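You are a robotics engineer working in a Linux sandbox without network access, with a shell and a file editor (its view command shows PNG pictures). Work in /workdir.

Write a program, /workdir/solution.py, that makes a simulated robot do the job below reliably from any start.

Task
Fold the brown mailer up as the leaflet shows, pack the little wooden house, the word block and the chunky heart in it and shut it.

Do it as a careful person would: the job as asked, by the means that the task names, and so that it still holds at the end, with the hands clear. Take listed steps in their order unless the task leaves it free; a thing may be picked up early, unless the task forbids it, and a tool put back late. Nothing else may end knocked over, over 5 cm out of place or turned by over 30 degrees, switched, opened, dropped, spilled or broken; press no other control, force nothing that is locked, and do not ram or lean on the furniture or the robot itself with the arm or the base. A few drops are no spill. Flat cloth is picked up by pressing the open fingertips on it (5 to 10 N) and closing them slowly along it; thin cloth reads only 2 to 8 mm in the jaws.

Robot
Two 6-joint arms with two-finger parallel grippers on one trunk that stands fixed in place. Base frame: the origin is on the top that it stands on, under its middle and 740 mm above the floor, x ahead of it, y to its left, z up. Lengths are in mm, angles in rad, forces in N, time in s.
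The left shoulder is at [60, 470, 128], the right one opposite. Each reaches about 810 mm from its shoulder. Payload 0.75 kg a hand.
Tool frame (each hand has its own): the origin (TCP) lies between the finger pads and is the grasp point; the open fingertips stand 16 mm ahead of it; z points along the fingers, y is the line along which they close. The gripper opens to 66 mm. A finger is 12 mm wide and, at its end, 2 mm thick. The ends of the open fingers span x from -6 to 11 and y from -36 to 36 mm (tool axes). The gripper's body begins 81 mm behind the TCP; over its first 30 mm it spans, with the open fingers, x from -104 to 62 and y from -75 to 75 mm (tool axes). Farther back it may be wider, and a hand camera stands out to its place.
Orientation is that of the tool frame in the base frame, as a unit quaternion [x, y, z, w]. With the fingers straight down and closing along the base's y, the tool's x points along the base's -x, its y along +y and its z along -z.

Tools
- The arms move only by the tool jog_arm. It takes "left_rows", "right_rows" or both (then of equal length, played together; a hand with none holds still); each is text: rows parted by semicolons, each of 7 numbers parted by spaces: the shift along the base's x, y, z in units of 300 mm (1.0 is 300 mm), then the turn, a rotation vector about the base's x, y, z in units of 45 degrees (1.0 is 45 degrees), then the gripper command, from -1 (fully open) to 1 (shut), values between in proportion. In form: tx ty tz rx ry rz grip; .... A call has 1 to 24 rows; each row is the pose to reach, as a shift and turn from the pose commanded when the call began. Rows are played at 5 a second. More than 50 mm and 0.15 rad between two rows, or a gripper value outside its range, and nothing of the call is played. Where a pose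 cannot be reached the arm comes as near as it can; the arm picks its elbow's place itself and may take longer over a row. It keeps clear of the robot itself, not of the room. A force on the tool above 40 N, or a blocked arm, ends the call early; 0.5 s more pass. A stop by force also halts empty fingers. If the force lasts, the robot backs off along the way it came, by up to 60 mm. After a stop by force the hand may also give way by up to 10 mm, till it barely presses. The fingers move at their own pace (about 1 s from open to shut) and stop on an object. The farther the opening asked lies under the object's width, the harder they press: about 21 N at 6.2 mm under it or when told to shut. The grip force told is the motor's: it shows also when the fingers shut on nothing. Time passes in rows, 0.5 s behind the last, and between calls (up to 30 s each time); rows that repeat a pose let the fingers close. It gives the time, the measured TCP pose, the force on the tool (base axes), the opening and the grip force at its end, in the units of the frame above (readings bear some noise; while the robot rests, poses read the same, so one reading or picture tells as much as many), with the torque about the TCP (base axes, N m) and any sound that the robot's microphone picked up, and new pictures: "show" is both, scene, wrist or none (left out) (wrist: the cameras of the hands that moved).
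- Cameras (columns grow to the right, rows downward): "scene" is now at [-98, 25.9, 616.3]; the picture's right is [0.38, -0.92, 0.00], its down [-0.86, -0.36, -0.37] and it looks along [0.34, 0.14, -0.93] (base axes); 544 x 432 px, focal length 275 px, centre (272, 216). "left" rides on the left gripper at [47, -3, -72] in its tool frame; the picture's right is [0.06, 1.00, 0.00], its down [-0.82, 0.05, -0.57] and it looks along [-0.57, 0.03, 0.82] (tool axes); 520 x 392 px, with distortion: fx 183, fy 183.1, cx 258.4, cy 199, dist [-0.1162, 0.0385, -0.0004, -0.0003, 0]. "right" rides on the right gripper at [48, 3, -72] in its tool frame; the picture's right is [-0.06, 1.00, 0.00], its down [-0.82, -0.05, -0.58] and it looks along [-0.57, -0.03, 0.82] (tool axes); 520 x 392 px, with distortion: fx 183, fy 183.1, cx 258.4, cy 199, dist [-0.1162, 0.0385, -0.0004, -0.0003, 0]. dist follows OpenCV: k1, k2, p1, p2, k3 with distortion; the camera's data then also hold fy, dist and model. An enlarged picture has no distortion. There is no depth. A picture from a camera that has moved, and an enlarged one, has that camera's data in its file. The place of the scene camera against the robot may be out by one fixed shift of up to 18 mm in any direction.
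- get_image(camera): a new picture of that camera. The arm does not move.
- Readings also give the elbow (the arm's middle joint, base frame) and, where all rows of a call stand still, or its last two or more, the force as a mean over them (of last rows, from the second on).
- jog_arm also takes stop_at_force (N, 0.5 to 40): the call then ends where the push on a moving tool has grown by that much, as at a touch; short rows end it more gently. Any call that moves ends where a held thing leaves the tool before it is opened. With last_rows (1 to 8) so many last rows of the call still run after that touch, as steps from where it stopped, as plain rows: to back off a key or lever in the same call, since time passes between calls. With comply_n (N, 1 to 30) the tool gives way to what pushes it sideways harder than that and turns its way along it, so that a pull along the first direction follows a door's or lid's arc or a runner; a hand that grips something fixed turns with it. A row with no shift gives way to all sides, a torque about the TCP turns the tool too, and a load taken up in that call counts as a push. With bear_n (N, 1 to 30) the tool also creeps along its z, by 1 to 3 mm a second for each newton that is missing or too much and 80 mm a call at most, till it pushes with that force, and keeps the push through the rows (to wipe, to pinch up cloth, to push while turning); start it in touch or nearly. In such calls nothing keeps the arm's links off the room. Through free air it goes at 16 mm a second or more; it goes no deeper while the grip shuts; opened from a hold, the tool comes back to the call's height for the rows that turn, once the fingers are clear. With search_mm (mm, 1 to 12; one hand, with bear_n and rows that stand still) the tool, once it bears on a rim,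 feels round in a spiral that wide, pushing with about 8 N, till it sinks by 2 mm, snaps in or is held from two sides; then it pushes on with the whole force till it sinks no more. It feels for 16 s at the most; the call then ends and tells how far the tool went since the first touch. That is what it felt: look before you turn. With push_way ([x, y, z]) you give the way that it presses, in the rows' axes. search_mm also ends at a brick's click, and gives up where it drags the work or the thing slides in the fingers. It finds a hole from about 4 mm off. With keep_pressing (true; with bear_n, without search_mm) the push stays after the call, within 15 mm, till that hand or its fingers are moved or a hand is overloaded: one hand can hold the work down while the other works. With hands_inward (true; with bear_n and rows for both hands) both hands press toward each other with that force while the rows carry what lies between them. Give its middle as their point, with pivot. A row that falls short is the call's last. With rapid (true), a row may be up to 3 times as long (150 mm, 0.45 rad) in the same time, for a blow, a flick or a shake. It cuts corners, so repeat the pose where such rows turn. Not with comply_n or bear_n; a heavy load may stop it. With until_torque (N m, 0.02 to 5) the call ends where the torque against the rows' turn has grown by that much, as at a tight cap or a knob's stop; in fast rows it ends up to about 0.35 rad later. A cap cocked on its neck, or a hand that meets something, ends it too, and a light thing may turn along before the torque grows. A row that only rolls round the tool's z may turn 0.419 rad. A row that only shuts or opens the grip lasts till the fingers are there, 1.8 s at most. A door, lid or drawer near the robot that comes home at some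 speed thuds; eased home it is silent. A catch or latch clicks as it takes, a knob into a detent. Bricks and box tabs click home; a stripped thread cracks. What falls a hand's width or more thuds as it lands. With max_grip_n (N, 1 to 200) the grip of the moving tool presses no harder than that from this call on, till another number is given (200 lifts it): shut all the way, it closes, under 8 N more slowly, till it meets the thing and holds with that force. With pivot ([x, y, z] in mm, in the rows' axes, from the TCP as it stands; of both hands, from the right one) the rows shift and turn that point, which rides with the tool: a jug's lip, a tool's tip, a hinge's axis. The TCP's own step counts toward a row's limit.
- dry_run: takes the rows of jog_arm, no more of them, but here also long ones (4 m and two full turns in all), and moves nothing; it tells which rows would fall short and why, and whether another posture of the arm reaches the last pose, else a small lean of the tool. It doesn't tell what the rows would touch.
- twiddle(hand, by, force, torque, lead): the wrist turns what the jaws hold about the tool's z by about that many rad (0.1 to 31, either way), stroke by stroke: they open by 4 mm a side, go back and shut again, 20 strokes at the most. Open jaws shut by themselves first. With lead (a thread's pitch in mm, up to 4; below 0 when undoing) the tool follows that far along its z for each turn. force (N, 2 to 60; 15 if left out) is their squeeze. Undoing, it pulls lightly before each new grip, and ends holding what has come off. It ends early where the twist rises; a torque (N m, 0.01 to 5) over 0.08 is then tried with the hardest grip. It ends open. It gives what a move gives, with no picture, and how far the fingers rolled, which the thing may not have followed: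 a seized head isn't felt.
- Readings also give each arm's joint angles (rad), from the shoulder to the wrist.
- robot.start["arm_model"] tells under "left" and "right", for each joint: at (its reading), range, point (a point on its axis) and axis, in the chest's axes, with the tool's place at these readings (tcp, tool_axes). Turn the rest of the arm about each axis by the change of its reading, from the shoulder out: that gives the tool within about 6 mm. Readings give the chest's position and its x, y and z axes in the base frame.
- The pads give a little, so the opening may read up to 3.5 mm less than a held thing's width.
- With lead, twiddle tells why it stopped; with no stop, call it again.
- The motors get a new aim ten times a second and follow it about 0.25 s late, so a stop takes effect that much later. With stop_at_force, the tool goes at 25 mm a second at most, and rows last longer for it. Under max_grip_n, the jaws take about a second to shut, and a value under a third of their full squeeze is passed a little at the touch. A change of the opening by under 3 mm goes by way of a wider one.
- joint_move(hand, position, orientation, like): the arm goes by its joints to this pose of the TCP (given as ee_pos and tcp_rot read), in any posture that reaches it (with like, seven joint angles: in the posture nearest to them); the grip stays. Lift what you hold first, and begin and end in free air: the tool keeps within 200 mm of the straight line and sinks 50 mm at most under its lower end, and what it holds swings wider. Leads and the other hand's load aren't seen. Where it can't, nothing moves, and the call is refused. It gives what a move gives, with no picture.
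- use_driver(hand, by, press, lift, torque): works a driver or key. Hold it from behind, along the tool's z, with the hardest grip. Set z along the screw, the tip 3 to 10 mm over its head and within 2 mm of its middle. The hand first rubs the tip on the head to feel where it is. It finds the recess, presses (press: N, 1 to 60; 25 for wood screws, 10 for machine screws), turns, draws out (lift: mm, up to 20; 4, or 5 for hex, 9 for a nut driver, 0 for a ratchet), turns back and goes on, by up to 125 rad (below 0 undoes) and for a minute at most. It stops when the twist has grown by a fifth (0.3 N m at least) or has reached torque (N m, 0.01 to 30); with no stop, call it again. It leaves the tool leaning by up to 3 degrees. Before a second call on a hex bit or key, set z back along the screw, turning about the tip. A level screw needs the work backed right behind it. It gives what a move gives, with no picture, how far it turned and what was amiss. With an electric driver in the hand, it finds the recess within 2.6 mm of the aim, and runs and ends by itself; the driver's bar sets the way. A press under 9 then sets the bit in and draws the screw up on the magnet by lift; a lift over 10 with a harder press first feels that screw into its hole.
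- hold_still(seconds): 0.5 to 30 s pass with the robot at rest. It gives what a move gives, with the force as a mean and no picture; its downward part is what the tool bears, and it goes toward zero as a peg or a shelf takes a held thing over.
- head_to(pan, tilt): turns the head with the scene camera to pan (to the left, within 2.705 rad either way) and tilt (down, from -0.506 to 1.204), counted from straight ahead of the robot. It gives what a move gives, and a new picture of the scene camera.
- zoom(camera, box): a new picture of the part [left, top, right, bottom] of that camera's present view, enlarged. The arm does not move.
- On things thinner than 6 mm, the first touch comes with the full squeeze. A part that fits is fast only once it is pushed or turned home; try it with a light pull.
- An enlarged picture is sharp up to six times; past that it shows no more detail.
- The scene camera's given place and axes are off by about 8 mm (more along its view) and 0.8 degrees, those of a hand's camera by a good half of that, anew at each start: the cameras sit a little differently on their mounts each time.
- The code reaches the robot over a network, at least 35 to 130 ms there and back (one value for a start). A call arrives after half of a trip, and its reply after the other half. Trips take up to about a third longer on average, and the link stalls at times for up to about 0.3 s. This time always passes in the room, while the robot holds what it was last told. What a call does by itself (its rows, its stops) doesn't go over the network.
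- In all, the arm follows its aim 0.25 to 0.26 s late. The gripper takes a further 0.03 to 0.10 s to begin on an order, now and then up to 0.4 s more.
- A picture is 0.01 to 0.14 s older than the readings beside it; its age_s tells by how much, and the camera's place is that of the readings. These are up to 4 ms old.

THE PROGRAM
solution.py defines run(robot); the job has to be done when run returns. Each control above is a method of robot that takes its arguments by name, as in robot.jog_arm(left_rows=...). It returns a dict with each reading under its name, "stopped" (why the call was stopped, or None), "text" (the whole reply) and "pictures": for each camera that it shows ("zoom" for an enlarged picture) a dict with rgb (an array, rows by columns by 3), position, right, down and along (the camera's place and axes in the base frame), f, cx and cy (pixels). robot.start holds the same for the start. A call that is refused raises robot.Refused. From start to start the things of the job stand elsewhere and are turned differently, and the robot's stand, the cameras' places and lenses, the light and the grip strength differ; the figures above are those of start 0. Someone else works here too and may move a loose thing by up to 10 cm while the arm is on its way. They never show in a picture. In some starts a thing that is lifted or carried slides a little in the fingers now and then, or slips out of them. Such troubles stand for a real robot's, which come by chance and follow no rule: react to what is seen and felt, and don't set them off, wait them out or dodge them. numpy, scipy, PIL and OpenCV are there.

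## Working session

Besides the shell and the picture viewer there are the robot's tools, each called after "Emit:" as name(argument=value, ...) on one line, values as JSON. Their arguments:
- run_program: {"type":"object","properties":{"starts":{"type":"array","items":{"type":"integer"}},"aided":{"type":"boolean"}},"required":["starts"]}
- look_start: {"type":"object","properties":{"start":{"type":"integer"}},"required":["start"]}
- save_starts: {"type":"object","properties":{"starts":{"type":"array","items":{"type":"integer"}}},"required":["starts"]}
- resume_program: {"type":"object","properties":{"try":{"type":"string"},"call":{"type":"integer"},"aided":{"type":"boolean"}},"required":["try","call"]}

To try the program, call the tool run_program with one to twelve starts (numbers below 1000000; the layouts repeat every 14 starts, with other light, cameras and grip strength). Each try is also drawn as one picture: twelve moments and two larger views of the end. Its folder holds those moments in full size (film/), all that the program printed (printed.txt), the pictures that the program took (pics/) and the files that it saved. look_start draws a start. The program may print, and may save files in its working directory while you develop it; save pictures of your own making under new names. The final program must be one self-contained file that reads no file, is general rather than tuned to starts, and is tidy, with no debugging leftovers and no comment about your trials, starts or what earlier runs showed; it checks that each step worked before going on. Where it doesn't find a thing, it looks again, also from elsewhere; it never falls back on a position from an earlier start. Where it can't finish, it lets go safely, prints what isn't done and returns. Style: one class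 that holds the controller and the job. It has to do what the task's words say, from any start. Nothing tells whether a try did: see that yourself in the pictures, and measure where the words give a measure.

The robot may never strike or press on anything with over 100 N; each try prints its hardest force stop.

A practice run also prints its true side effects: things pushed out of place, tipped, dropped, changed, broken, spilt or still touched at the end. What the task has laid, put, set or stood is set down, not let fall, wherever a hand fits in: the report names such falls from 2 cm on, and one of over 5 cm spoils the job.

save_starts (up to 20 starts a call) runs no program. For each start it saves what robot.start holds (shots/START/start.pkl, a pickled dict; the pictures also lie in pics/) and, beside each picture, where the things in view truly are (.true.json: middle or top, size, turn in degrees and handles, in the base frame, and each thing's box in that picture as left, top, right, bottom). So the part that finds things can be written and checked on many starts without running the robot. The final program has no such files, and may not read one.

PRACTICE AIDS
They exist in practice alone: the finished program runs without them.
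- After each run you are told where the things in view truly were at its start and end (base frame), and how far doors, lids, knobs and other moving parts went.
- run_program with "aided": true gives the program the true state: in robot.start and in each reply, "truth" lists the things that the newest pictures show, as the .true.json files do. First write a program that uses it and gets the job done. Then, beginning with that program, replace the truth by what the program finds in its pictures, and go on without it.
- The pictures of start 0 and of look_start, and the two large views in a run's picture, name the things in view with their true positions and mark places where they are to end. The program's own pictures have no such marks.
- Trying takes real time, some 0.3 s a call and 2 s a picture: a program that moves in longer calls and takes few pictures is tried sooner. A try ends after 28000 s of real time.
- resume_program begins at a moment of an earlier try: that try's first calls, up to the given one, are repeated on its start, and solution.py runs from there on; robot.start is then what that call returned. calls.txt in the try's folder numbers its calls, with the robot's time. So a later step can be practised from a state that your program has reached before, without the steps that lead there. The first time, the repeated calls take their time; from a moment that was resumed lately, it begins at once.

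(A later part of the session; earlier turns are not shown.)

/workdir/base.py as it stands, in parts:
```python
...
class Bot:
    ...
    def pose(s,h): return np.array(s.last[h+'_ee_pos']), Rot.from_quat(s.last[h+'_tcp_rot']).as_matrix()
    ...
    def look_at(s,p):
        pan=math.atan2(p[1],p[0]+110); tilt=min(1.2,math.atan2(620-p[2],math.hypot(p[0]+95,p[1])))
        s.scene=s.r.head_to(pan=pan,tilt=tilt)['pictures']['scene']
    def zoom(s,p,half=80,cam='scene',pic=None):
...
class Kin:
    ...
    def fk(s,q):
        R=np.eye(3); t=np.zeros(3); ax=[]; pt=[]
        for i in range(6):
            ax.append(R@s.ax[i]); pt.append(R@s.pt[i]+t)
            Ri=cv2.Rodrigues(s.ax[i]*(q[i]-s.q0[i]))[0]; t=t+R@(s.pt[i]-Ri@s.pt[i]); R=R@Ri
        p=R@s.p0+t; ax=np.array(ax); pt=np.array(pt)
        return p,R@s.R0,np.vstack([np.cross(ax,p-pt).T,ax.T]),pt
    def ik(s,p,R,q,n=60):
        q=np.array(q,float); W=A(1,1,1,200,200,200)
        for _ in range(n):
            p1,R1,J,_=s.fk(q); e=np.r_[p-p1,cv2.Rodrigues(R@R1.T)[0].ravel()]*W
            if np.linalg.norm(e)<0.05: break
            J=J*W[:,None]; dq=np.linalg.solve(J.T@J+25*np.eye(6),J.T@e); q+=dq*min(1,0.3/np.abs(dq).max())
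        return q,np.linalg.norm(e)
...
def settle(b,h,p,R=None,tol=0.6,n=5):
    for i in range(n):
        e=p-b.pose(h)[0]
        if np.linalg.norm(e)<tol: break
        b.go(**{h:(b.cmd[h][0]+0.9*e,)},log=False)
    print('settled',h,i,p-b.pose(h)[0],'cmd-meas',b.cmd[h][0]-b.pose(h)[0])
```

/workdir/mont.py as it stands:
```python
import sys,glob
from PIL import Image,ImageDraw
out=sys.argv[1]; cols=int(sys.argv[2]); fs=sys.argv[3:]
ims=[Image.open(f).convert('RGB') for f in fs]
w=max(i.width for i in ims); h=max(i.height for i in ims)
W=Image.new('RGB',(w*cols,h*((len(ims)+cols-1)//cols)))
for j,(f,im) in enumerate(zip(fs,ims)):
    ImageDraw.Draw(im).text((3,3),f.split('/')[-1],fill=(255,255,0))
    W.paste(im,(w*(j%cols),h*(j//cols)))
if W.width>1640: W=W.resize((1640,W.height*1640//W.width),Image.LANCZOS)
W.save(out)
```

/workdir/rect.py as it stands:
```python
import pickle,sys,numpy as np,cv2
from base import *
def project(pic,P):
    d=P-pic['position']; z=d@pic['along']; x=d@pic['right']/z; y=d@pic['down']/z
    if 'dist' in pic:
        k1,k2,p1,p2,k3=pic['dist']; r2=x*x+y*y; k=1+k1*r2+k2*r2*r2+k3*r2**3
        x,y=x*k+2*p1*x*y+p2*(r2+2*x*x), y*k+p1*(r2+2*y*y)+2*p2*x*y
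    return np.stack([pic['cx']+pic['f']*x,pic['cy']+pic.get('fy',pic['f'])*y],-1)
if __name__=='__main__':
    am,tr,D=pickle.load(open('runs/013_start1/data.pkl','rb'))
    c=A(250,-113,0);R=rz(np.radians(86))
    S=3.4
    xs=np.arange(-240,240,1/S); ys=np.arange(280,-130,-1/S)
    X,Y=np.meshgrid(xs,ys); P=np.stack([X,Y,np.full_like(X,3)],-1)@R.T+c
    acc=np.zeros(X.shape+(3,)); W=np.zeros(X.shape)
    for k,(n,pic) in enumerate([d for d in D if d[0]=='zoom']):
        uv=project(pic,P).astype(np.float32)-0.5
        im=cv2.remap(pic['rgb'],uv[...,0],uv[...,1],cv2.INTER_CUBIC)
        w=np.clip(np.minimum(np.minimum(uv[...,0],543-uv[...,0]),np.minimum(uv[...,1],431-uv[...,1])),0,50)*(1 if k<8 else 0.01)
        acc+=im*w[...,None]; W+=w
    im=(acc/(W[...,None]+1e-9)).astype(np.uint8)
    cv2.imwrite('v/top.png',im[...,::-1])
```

```bash
cd /workdir; cat > fr0.py <<'EOF'
import pickle
from base import *
np.set_printoptions(precision=1)
for run in ('014_start4','014_start10'):
  am,D=pickle.load(open(f'runs/{run}/data.pkl','rb'))
  for h in('left','right'):
    K=Kin({'arm_model':am},h); Q=[];C=[]
    for d in D:
        (p,R),q,F,(pm,Rm)=d[h]; q=np.array(q)[[0,1,3,4,5,6]]; qc,e=K.ik(p,R,q); qm,e=K.ik(pm,Rm,q); Q.append(qm);C.append(qc)
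    Q=np.array(Q);C=np.array(C); E=(C-Q)*1000; dQ=np.diff(Q,axis=0,prepend=Q[:1])*1000
    print(run,h)
    if run=='014_start4':
      if h=='right':
        for i in list(range(0,22,1)): print('  ',i,E[i],dQ[i],D[i][h][3][0]-D[i][h][0][0],D[i][h][2])
    for name,sl in (('small',slice(1,85)),('big',slice(85,None,2)),('bighold',slice(86,None,2))):
        e=E[sl];dq=dQ[sl]
        with np.errstate(all='ignore'):
          print('  ',name,'pos',np.array([np.median(e[dq[:,j]>3,j]) if (dq[:,j]>3).any() else 0 for j in range(6)]),'neg',np.array([np.median(e[dq[:,j]<-3,j]) if (dq[:,j]<-3).any() else 0 for j in range(6)]),'sd',np.array([np.std((e*np.sign(dq))[abs(dq[:,j])>3,j]) if (abs(dq[:,j])>3).any() else 0 for j in range(6)]))
    if run=='014_start10' and h=='right':
        el=np.array([K.fk(q)[3][2] for q in Q]); o=np.argsort(el[:,1])[:14]
        for i in o: print(i,el[i],Q[i][:2],E[i])
EOF
python3 fr0.py; python3 mont.py v/a.png 2 runs/014_start10/film/06*.png runs/014_start10/film/10*.png
```

```text
014_start4 left
   small pos [ 5.7  6.7  0.3 -7.4  0.6 14.9] neg [ -0.1 -25.7 -18.7 -10.3  -7.4   6.9] sd [ 3.2  9.6  9.5  8.8  4.  11.3]
   big pos [ 7.2  7.9 -2.6 -3.9  4.2 15.2] neg [  1.3 -21.9 -23.3 -16.   -5.2   5.5] sd [ 5.   8.3 13.1 11.   7.7 11.2]
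   bighold pos [ 7.4  7.2  1.7 -6.3  2.7 19.6] neg [  1.1 -25.3 -20.5 -16.8  -5.    6.1] sd [ 4.9 10.7 10.7 11.8  5.4 12.4]
014_start4 right
   0 [ 16.5  18.1  -0.4 -14.9 -15.8  12.1] [0. 0. 0. 0. 0. 0.] [-0.1 -2.4  5.3] [0.4, -0.3, 2.7]
   1 [ 16.3  14.4  -7.1 -17.7  -8.3  16.9] [ 0.2 -0.2  0.8 -0.6  1.3  0.6] [-0.5 -2.7  2.5] [-1.9, -0.8, -0.1]
   2 [ 15.9  10.  -11.9 -20.2  -5.8  18.4] [ 0.4  0.7 -1.2 -0.8  6.3  3.8] [-1.4 -3.  -0.1] [-1.9, -2.5, -2.1]
   3 [ 13.9   9.1 -14.8 -17.1  -4.5  15.6] [ 2.  -2.8 -3.  -6.3  7.6  8. ] [-2.1 -3.5 -1.5] [-1.9, -1.5, -2.6]
   4 [ 15.5   2.1  -9.9 -16.2  -6.8  15.1] [ -1.7   3.4 -11.   -4.1  11.    5.6] [-0.9 -3.1 -2. ] [-2.9, -1.4, -3.7]
   5 [ 15.1  -0.2 -10.9 -17.   -3.7  16.3] [ 0.4 -1.2 -5.1 -2.2  5.5  3.9] [-0.7 -2.8 -2.8] [-0.8, -1.4, -3.2]
   6 [ 14.9  -3.4  -8.9 -15.5  -5.6  12.1] [ 0.2 -0.2 -8.2 -4.4 10.7  9.1] [-0.5 -2.7 -3.2] [-0.1, -0.9, -2.4]
   7 [ 15.7  -6.2 -11.8 -18.4  -4.9  15.4] [-0.8 -0.4 -3.3 -0.   7.9  1.6] [-1.  -2.9 -4.8] [0.3, -0.6, -3.5]
   8 [ 14.3  -3.3  -2.6 -11.9 -15.3   8. ] [ 1.4  0.4 -3.  -3.6  1.7  2.6] [-0.7 -2.7 -1.7] [-0.1, 0.6, -1.4]
   9 [ 12.4   1.    3.6  -9.1 -16.2   4.1] [ 1.9 -0.9 -0.   0.1 -7.8 -1.1] [ 0.2 -1.7  1.4] [2.1, 2.3, 1.0]
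   10 [ 14.    4.9   5.3 -10.1 -16.8   8. ] [-1.5 -0.4  4.5  4.1 -8.1 -8.9] [ 0.7 -1.6  3.1] [2.1, 1.7, 2.7]
   11 [ 14.1   8.    3.7 -10.5 -16.    6.8] [-0.1  0.5  7.7  3.5 -9.6 -4. ] [ 0.5 -1.8  3.5] [1.3, 1.2, 2.1]
   12 [ 15.8  11.5   2.6 -14.5 -15.9  11.7] [ -1.7   0.2   7.    7.2  -8.8 -10.1] [ 0.4 -1.8  4.4] [1.1, 0.9, 2.6]
   13 [ 10.8  15.4   1.9 -11.2 -12.5   5.2] [  5.   -0.1   6.6   0.  -12.2   1.2] [-0.1 -1.2  5.2] [1.6, 0.1, 3.1]
   14 [ 13.2  17.7   2.1 -13.3 -16.4   7.5] [-2.4  1.6  5.7  5.5 -4.9 -7.7] [-0.3 -1.6  5.9] [1.2, -1.0, 3.0]
   15 [ 10.4  17.3   2.8 -10.8 -13.1   4.2] [  2.7   4.4   5.1   1.  -12.1  -2.2] [ 0. -1.  6.] [0.2, 0.8, 4.0]
   16 [ 12.   18.1   3.2 -10.7 -14.9   5.2] [-1.6  3.3  5.3  3.6 -7.  -6.6] [ 0.2 -1.3  6.3] [-0.5, -0.4, 2.7]
   17 [ 11.1  20.4   4.3  -9.2 -17.6   2.3] [ 0.9  1.9  4.7  2.2 -6.2 -2.9] [-0.1 -1.3  7.1] [-0.9, -0.2, 3.1]
   18 [ 11.3  20.1   2.4 -10.4 -16.3   6.8] [ -0.1   4.6   7.5   5.1 -10.2 -10.3] [-0.3 -1.4  6.5] [0.2, -0.6, 4.3]
   19 [ 11.1  17.4   3.8 -10.8 -15.2   7.3] [  0.2   7.1   4.1   4.3 -10.   -6.5] [ 0.2 -0.9  6.3] [0.0, -0.3, 3.0]
   20 [ 10.2  19.7   2.3  -9.8 -15.    3. ] [ 0.9  2.2  7.   3.1 -9.2 -1.7] [-0.2 -1.1  6.4] [0.6, -1.3, 3.7]
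   21 [ 10.5  16.9   4.7 -10.1 -14.8   3.7] [-0.4  7.5  3.1  4.5 -9.2 -6.9] [ 0.5 -0.6  6.4] [0.3, 0.0, 3.2]
   small pos [ 15.1  15.    4.7 -12.   -6.7  16.8] neg [  8.  -12.8 -11.7 -15.8 -14.9  10.4] sd [11.7  3.2  3.8 14.1 10.9 14. ]
   big pos [13.6 17.7  4.7 -1.2 -4.8 15.7] neg [  3.   -8.2 -13.1 -13.7 -14.7  -2. ] sd [10.5  8.9  6.4 11.5 11.6 13.2]
   bighold pos [13.9 14.5  5.3 -3.9 -5.2 11.5] neg [  3.6 -12.  -10.3 -15.5 -14.9   3.4] sd [ 9.9  4.4  4.9 12.9 13.8 15.2]
014_start10 left
   small pos [ 17.2  13.5  22.8 -22.7 -41.8  21.4] neg [ 11.8 -16.    7.5 -25.5 -51.9  15.8] sd [14.4  2.3 15.6 24.1 46.9 18.9]
   big pos [ 16.    9.6  23.8  -1.5 -42.5  36.7] neg [  7.8 -12.3  15.2 -32.4 -51.5  -9.4] sd [12.3  6.4 19.5 28.5 44.8 27.3]
   bighold pos [ 15.8  10.4  28.1  -5.5 -38.4  36.8] neg [ 10.3 -14.2  14.  -33.  -53.8   2.4] sd [13.6  8.2 20.3 24.  44.6 24.8]
014_start10 right
   small pos [ 9.2 14.2  6.1 -5.8 -8.   9.6] neg [  3.5 -10.5 -12.8  -9.5 -18.2   3. ] sd [ 7.2  2.6  3.7  8.2 13.5  7.5]
   big pos [11.6 16.2  2.1 -2.2  0.2 14.3] neg [  2.8  -9.3 -15.4 -13.5 -19.4   1.9] sd [ 9.5 10.1  8.2 10.8 12.1 11.9]
   bighold pos [10.6 11.8  2.6 -3.6 -6.8 13.2] neg [  6.2 -10.1 -13.6 -12.4 -18.1   2.8] sd [ 9.5  7.8  7.  14.9 16.5 17.4]
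103 [ -47.  -566.4  397.9] [ 0.7 -0.7] [ -7.2 -24.5 -13.3  -2.1  -0.8  -0.3]
89 [ -44.8 -565.8  399. ] [ 0.7 -0.7] [ 14.5   9.    1.2 -12.5 -24.6  13.5]
114 [ -43.7 -565.3  399.6] [ 0.7 -0.7] [ 10.3 -21.2   7.3 -14.  -17.   15.6]
124 [   9.7 -561.1  415.7] [ 1.1 -0.5] [0. 0. 0. 0. 0. 0.]
123 [  10.1 -561.   415.8] [ 1.1 -0.5] [  5.6  -5.7   6.  -17.4 -13.6  16.5]
102 [  -1.1 -547.3  417.6] [ 0.9 -0.5] [ 20.3   4.5   0.8 -44.6 -26.8  55.2]
97 [  -2.1 -535.   420.4] [ 0.8 -0.5] [ 26.3   5.    4.8 -16.2 -39.9  19.6]
118 [ -51.7 -515.2  409.2] [ 0.4 -0.6] [  5.    7.    3.7   5.  -24.8 -11.1]
115 [  14.4 -513.9  427.3] [ 0.8 -0.4] [  7.   13.  -11.1 -12.7  -5.5   5.4]
110 [  31.  -512.8  429.5] [ 1.  -0.4] [ 11.2  -3.6  -9.  -19.6 -10.2  20.7]
77 [  18.1 -510.8  428.3] [ 0.8 -0.4] [  8.   -8.1   4.4  -9.8 -15.7   9.4]
78 [  18.2 -510.4  428.4] [ 0.8 -0.4] [  3.7  -2.9   0.3  -5.5 -14.6   2.7]
79 [  17.6 -510.3  428.3] [ 0.8 -0.4] [  3.1   5.   -5.7  -5.8 -12.5   2.4]
80 [  17.5 -509.9  428.3] [ 0.8 -0.4] [  2.2  11.   -9.   -3.3 -10.3   0. ]
```

View /workdir/v/a.png

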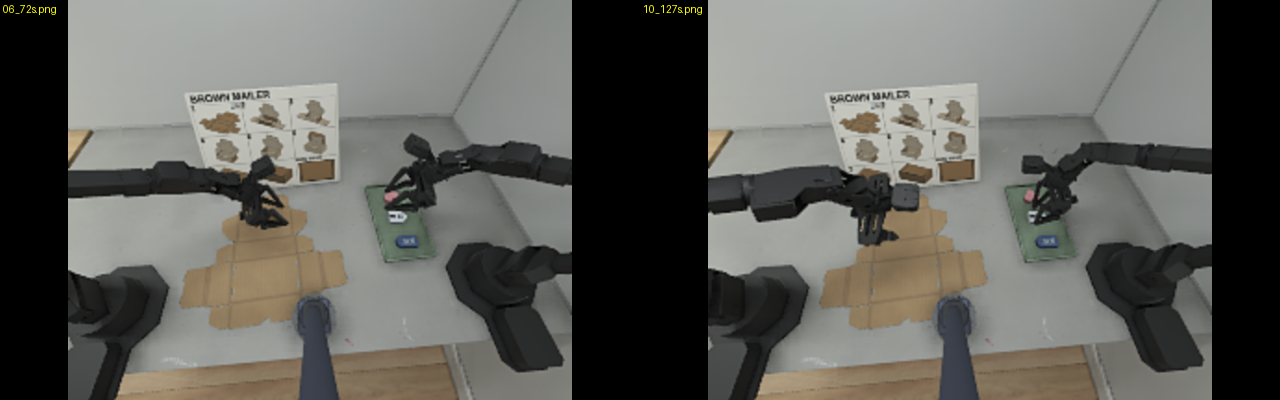

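```bash
cd /workdir
cat > lay.py <<'EOF'
import pickle,json
from base import *
from rect import project
ims=[]
for i in range(14):
    d=pickle.load(open(f'shots/{i}/start.pkl','rb')); pic=d['pictures']['scene']
    X,Y=np.meshgrid(np.arange(550,-300,-3.),np.arange(650,-550,-3.),indexing='ij'); P=np.stack([X,Y,0*X],-1)
    uv=project(pic,P).astype(np.float32); im=cv2.remap(pic['rgb'],uv[...,0],uv[...,1],cv2.INTER_LINEAR)
    for x in range(-200,600,100): cv2.line(im,(0,(550-x)//3),(12,(550-x)//3),(255,0,0)); cv2.putText(im,str(x),(14,(550-x)//3+4),0,.35,(255,0,0))
    for x in (300,400): im[(550-x)//3,::4]=(255,0,0)
    im[::4,650//3]=(255,0,0)
    cv2.putText(im,str(i),(360,20),0,.7,(255,255,0),2); ims.append(im)
ims+= [ims[0]*0]*2
cv2.imwrite('v/a.png',np.vstack([np.hstack(ims[k:k+4]) for k in (0,4,8,12)])[...,::-1])
EOF
python3 lay.py
```

```text
(no output)
```

View /workdir/v/a.png

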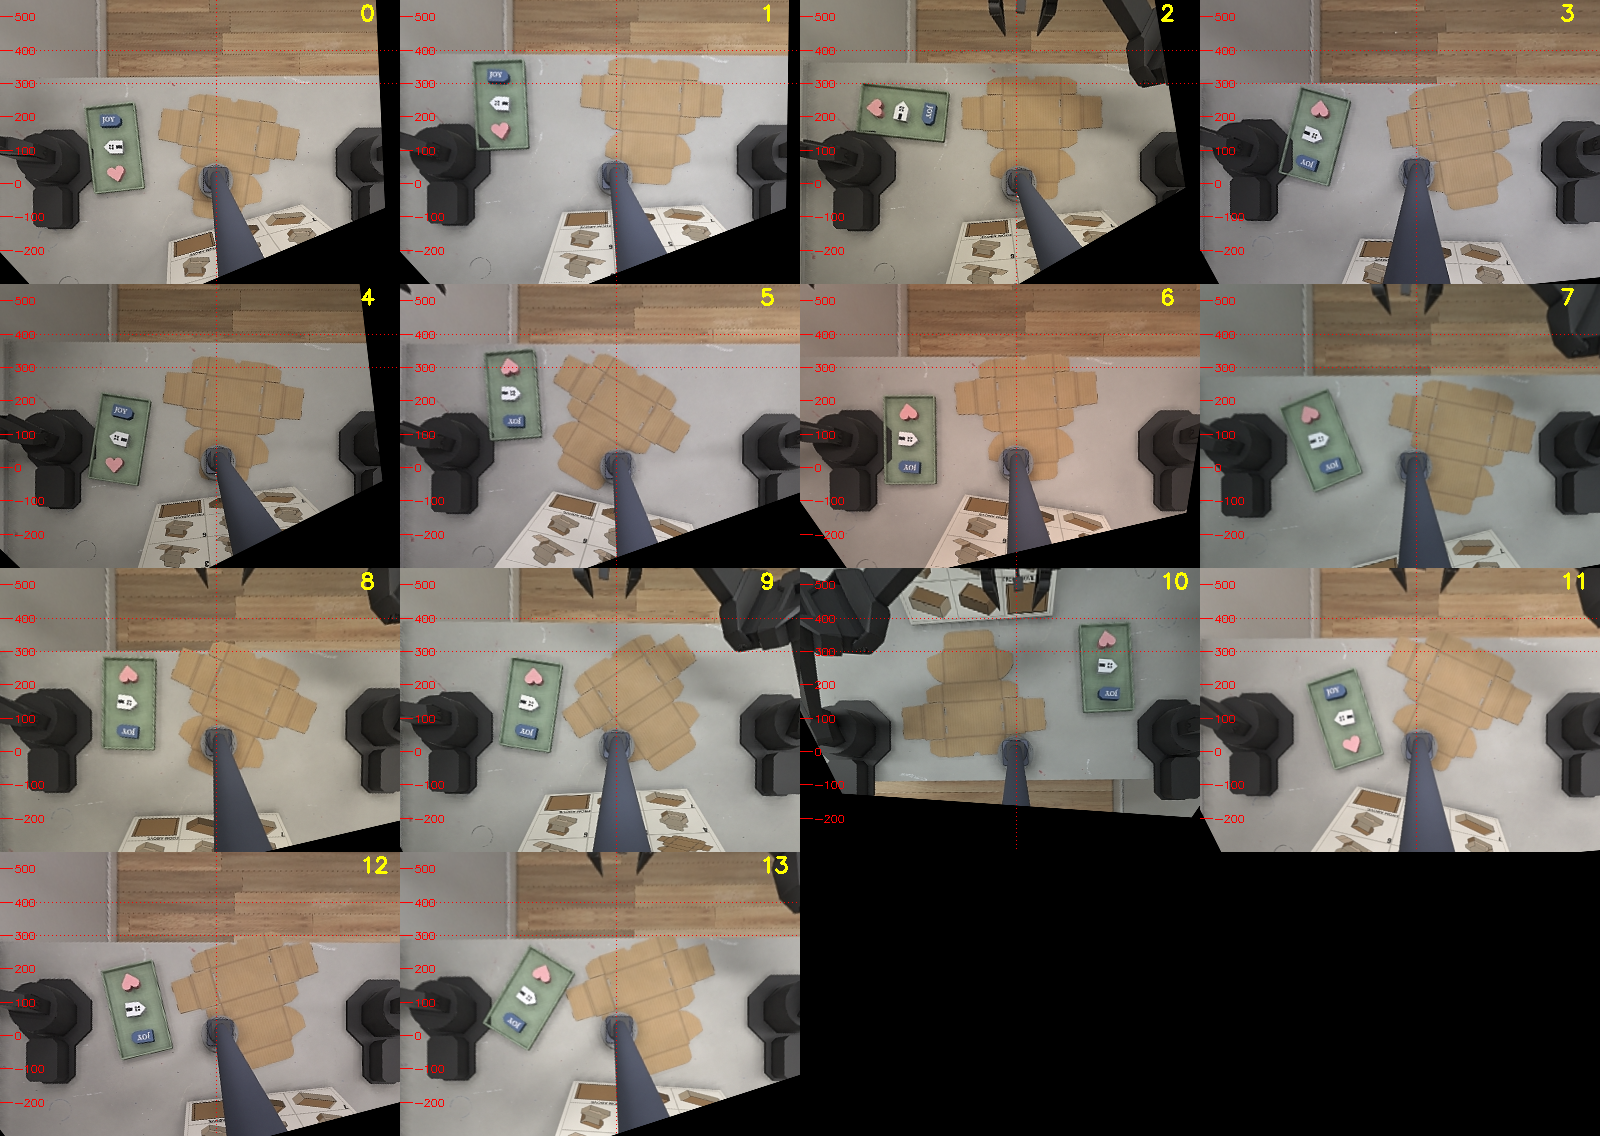

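```bash
cd /workdir; echo ------; cat base.py; echo ------; cat e.py; echo -----; cat geo.py; ls; ls runs
```

```text
------
import numpy as np, cv2, json, math
from scipy.spatial.transform import Rotation as Rot
np.set_printoptions(precision=1, suppress=True, linewidth=200)
def A(*v): return np.array(v, float)
def unit(v): v=np.asarray(v,float); return v/np.linalg.norm(v)
def frame(z, y):
    z=unit(z); y=np.asarray(y,float); y=unit(y-z*(y@z)); return np.column_stack([np.cross(y,z),y,z])
def extra(rep):
    for l in rep['text'].split('\n'):
        if not l.startswith(('stops so far','stopped in','clock','left_','right_','chest','head pan','left joints allow','right joints allow')): print('   >>',l[:400])
class Bot:
    def __init__(s, robot):
        s.r=robot; s.last=robot.start; s.g={h:1-2*min(66,robot.start[h+'_width'])/66 for h in('left','right')}
        s.cmd={h:s.pose(h) for h in('left','right')}
    def pose(s,h): return np.array(s.last[h+'_ee_pos']), Rot.from_quat(s.last[h+'_tcp_rot']).as_matrix()
    def go(s, speed=30, turn=0.12, hold=0, log=True, **kw):
        """kw: left=[(p,R,g),...] absolute commanded waypoints"""
        paths={h:kw.pop(h) for h in('left','right') if h in kw}
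        paths={h:(p if isinstance(p,list) else [p]) for h,p in paths.items()}
        cur={h:(s.cmd[h][0],s.cmd[h][1],s.g[h]) for h in paths}; rows={h:[] for h in paths}
        for k in range(max(len(p) for p in paths.values())):
            nxt={}
            for h,p in paths.items():
                w=p[min(k,len(p)-1)]; w=tuple(w)+(None,)*(3-len(w))
                nxt[h]=tuple(c if x is None else x for x,c in zip(w,cur[h]))
            n=max(max(1,math.ceil(np.linalg.norm(nxt[h][0]-cur[h][0])/speed),math.ceil(Rot.from_matrix(nxt[h][1]@cur[h][1].T).magnitude()/turn)) for h in paths)
            for h in paths:
                rv=Rot.from_matrix(nxt[h][1]@cur[h][1].T).as_rotvec()
                for i in range(1,n+1):
                    t=i/n; rows[h].append((cur[h][0]+(nxt[h][0]-cur[h][0])*t,Rot.from_rotvec(rv*t).as_matrix()@cur[h][1],cur[h][2]+(nxt[h][2]-cur[h][2])*t))
            cur=nxt
        for h in rows: rows[h]+=[rows[h][-1]]*hold
        N=len(next(iter(rows.values())))
        for a in range(0,N,24):
            args={}
            for h in rows:
                p0,R0=s.cmd[h]
                args[h+'_rows']=';'.join(' '.join(f'{v:.5f}' for v in [*((p-p0)/300),*(Rot.from_matrix(R@R0.T).as_rotvec()/(np.pi/4)),np.clip(g,-1,1)]) for p,R,g in rows[h][a:a+24])
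            k2=dict(kw)
            if a+24<N: k2.pop('show',None)
            s.last=s.r.jog_arm(**args,**k2)
            for h in rows:
                p,R,g=rows[h][a:a+24][-1]; s.cmd[h]=(p,R); s.g[h]=g
            extra(s.last)
            if s.last['stopped'] or 'out of reach' in s.last['text']:
                print('STOPPED',str(s.last['stopped'])[:110])
                for h in rows: s.cmd[h]=s.pose(h)
                break
        if log:
            for h in rows:
                p,R=s.pose(h)
                print(f"t{s.last['clock']:.0f} {h[0]} p{p} err{p-s.cmd[h][0]} rerr{np.degrees(Rot.from_matrix(R@s.cmd[h][1].T).as_rotvec())} F{np.array(s.last[h+'_ft_force'])} w{s.last[h+'_width']}")
        return s.last
    def look_at(s,p):
        pan=math.atan2(p[1],p[0]+110); tilt=min(1.2,math.atan2(620-p[2],math.hypot(p[0]+95,p[1])))
        s.scene=s.r.head_to(pan=pan,tilt=tilt)['pictures']['scene']
    def zoom(s,p,half=80,cam='scene',pic=None):
        pic=pic or s.scene; d=np.asarray(p)-pic['position']; z=d@pic['along']
        u=pic['cx']+pic['f']*(d@pic['right'])/z; v=pic['cy']+pic['f']*(d@pic['down'])/z; w=pic['f']*half/z
        H,W=pic['rgb'].shape[:2]; hh=w*H/W
        u=np.clip(u,w,W-w); v=np.clip(v,hh,H-hh)
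        return s.r.zoom(camera=cam,box=[int(u-w),int(v-hh),int(u+w),int(v+hh)])
DOWN=frame([0,0,-1],[0,1,0])
def rz(a): return Rot.from_rotvec([0,0,a]).as_matrix()
def truth(rep): return {t['name'].replace('brown mailer ','') :t for t in rep.get('truth',[])}
class M:
    def __init__(s,rep):
        t=truth(rep)['brown mailer']; s.c=A(t['centre'][0],t['centre'][1],0); s.R=rz(np.radians(t['yaw']))
    def p(s,*v): return s.c+s.R@A(*v)
    def d(s,*v): return s.R@A(*v)
def ang(rep,tag=''):
    t=truth(rep); m=t.get('brown mailer',{})
    print('  ',tag,m.get('centre'),m.get('yaw'),m.get('tilt'),{''.join(w[0] for w in k.split()):v['now'] for k,v in t.items() if 'now' in v and abs(v['now'])>0.9})
def tcp(tip,R,y=0): return tip-R@A(0,y,16)
class Kin:
    def __init__(s,start,h):
        m=start['arm_model'][h]; k=[0,1,3,4,5,6]
        s.q0=np.array(m['at'])[k]; s.lim=np.array(m['range'])[k]; s.pt=np.array(m['point'])[k]+A(0,0,128)
        s.ax=np.array([unit(a) for a in np.array(m['axis'])[k]]); s.p0=np.array(m['tcp'])+A(0,0,128); s.R0=Rot.from_matrix(np.array(m['tool_axes']).T).as_matrix()
    def fk(s,q):
        R=np.eye(3); t=np.zeros(3); ax=[]; pt=[]
        for i in range(6):
            ax.append(R@s.ax[i]); pt.append(R@s.pt[i]+t)
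            Ri=cv2.Rodrigues(s.ax[i]*(q[i]-s.q0[i]))[0]; t=t+R@(s.pt[i]-Ri@s.pt[i]); R=R@Ri
        p=R@s.p0+t; ax=np.array(ax); pt=np.array(pt)
        return p,R@s.R0,np.vstack([np.cross(ax,p-pt).T,ax.T]),pt
    def ik(s,p,R,q,n=60):
        q=np.array(q,float); W=A(1,1,1,200,200,200)
        for _ in range(n):
            p1,R1,J,_=s.fk(q); e=np.r_[p-p1,cv2.Rodrigues(R@R1.T)[0].ravel()]*W
            if np.linalg.norm(e)<0.05: break
            J=J*W[:,None]; dq=np.linalg.solve(J.T@J+25*np.eye(6),J.T@e); q+=dq*min(1,0.3/np.abs(dq).max())
        return q,np.linalg.norm(e)
def touch(b,h,d,dist=24,f=4,step=1.0):
    b.go(**{h:(b.cmd[h][0]+unit(d)*dist,)},speed=step,stop_at_force=f)
    return b.pose(h)[0]
def settle(b,h,p,R=None,tol=0.6,n=5):
    for i in range(n):
        e=p-b.pose(h)[0]
        if np.linalg.norm(e)<tol: break
        b.go(**{h:(b.cmd[h][0]+0.9*e,)},log=False)
    print('settled',h,i,p-b.pose(h)[0],'cmd-meas',b.cmd[h][0]-b.pose(h)[0])
------
def run(robot):
    import pickle
    b=Bot(robot); m=M(robot.start); D=[]; rng=np.random.default_rng(0)
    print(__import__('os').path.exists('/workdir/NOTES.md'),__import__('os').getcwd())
    RL=frame([0,-.5,-1],[1,0,0]); RR=frame([0,.5,-1],[-1,0,0])
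    P={'left':A(230,90,130),'right':A(230,-230,130)}; R={'left':RL,'right':RR}
    def rec(): D.append({h:(b.cmd[h],b.last[h+'_joint angles'],b.last[h+'_ft_force'],b.pose(h)) for h in P})
    b.go(**{h:(P[h],R[h]) for h in P},hold=3,log=False); rec()
    for d in ([0,0,1],[0,1,0],[1,0,0]):
        for k in list(range(1,8))+list(range(6,-8,-1))+list(range(-6,1)):
            b.go(**{h:(P[h]+A(*d)*k*2.5,) for h in P},log=False); rec()
    for i in range(40):
        b.go(**{h:(P[h]+rng.uniform(-50,50,3),Rot.from_rotvec(rng.uniform(-.3,.3,3)).as_matrix()@R[h]) for h in P},log=False,hold=i%2*2); rec()
    pickle.dump((robot.start['arm_model'],D),open('data.pkl','wb'))
-----
import numpy as np
HALF=[(0,-98.8),(5.4,-100.2),(9.4,-104.2),(10.8,-109.6),(87.5,-109.6),(87.5,-107.5),(111,-106),(135.4,-91.8),(135.4,-59.6),(131.5,-55.7),(131.5,-54.2),(147.8,-54.2),(147.8,-49.8),(208.8,-47),(208.8,47),(147.8,49.8),(147.8,54.2),(131.5,54.2),(131.5,55.7),(135.4,59.6),(135.4,91.8),(111,106),(87.5,107.5),(87.5,110),(87,113.5),(103,122),(114,135),(126.7,156),(126.7,187.5),(79.5,204),(79.5,210.5),(74.3,210.5),(74.3,238),(71,250),(62.5,258.3),(51,261.4),(0,261.4)]
OUT=np.array(HALF+[(-x,y) for x,y in HALF[::-1][1:-1]])
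base.py
cal0.py
e.py
e2.py
fit0.py
fit_013_start1.pkl
fit_013_start15.pkl
fr0.py
geo.py
lay.py
mont.py
pics
rect.py
runs
shots
solution.py
start0
v
002_start1
003_start10
004_start0
005_start1
006_start1
007_start1
008_start1
009_start1
010_start1
011_start1
012_start1
013_start1
013_start15
014_start10
014_start4
```

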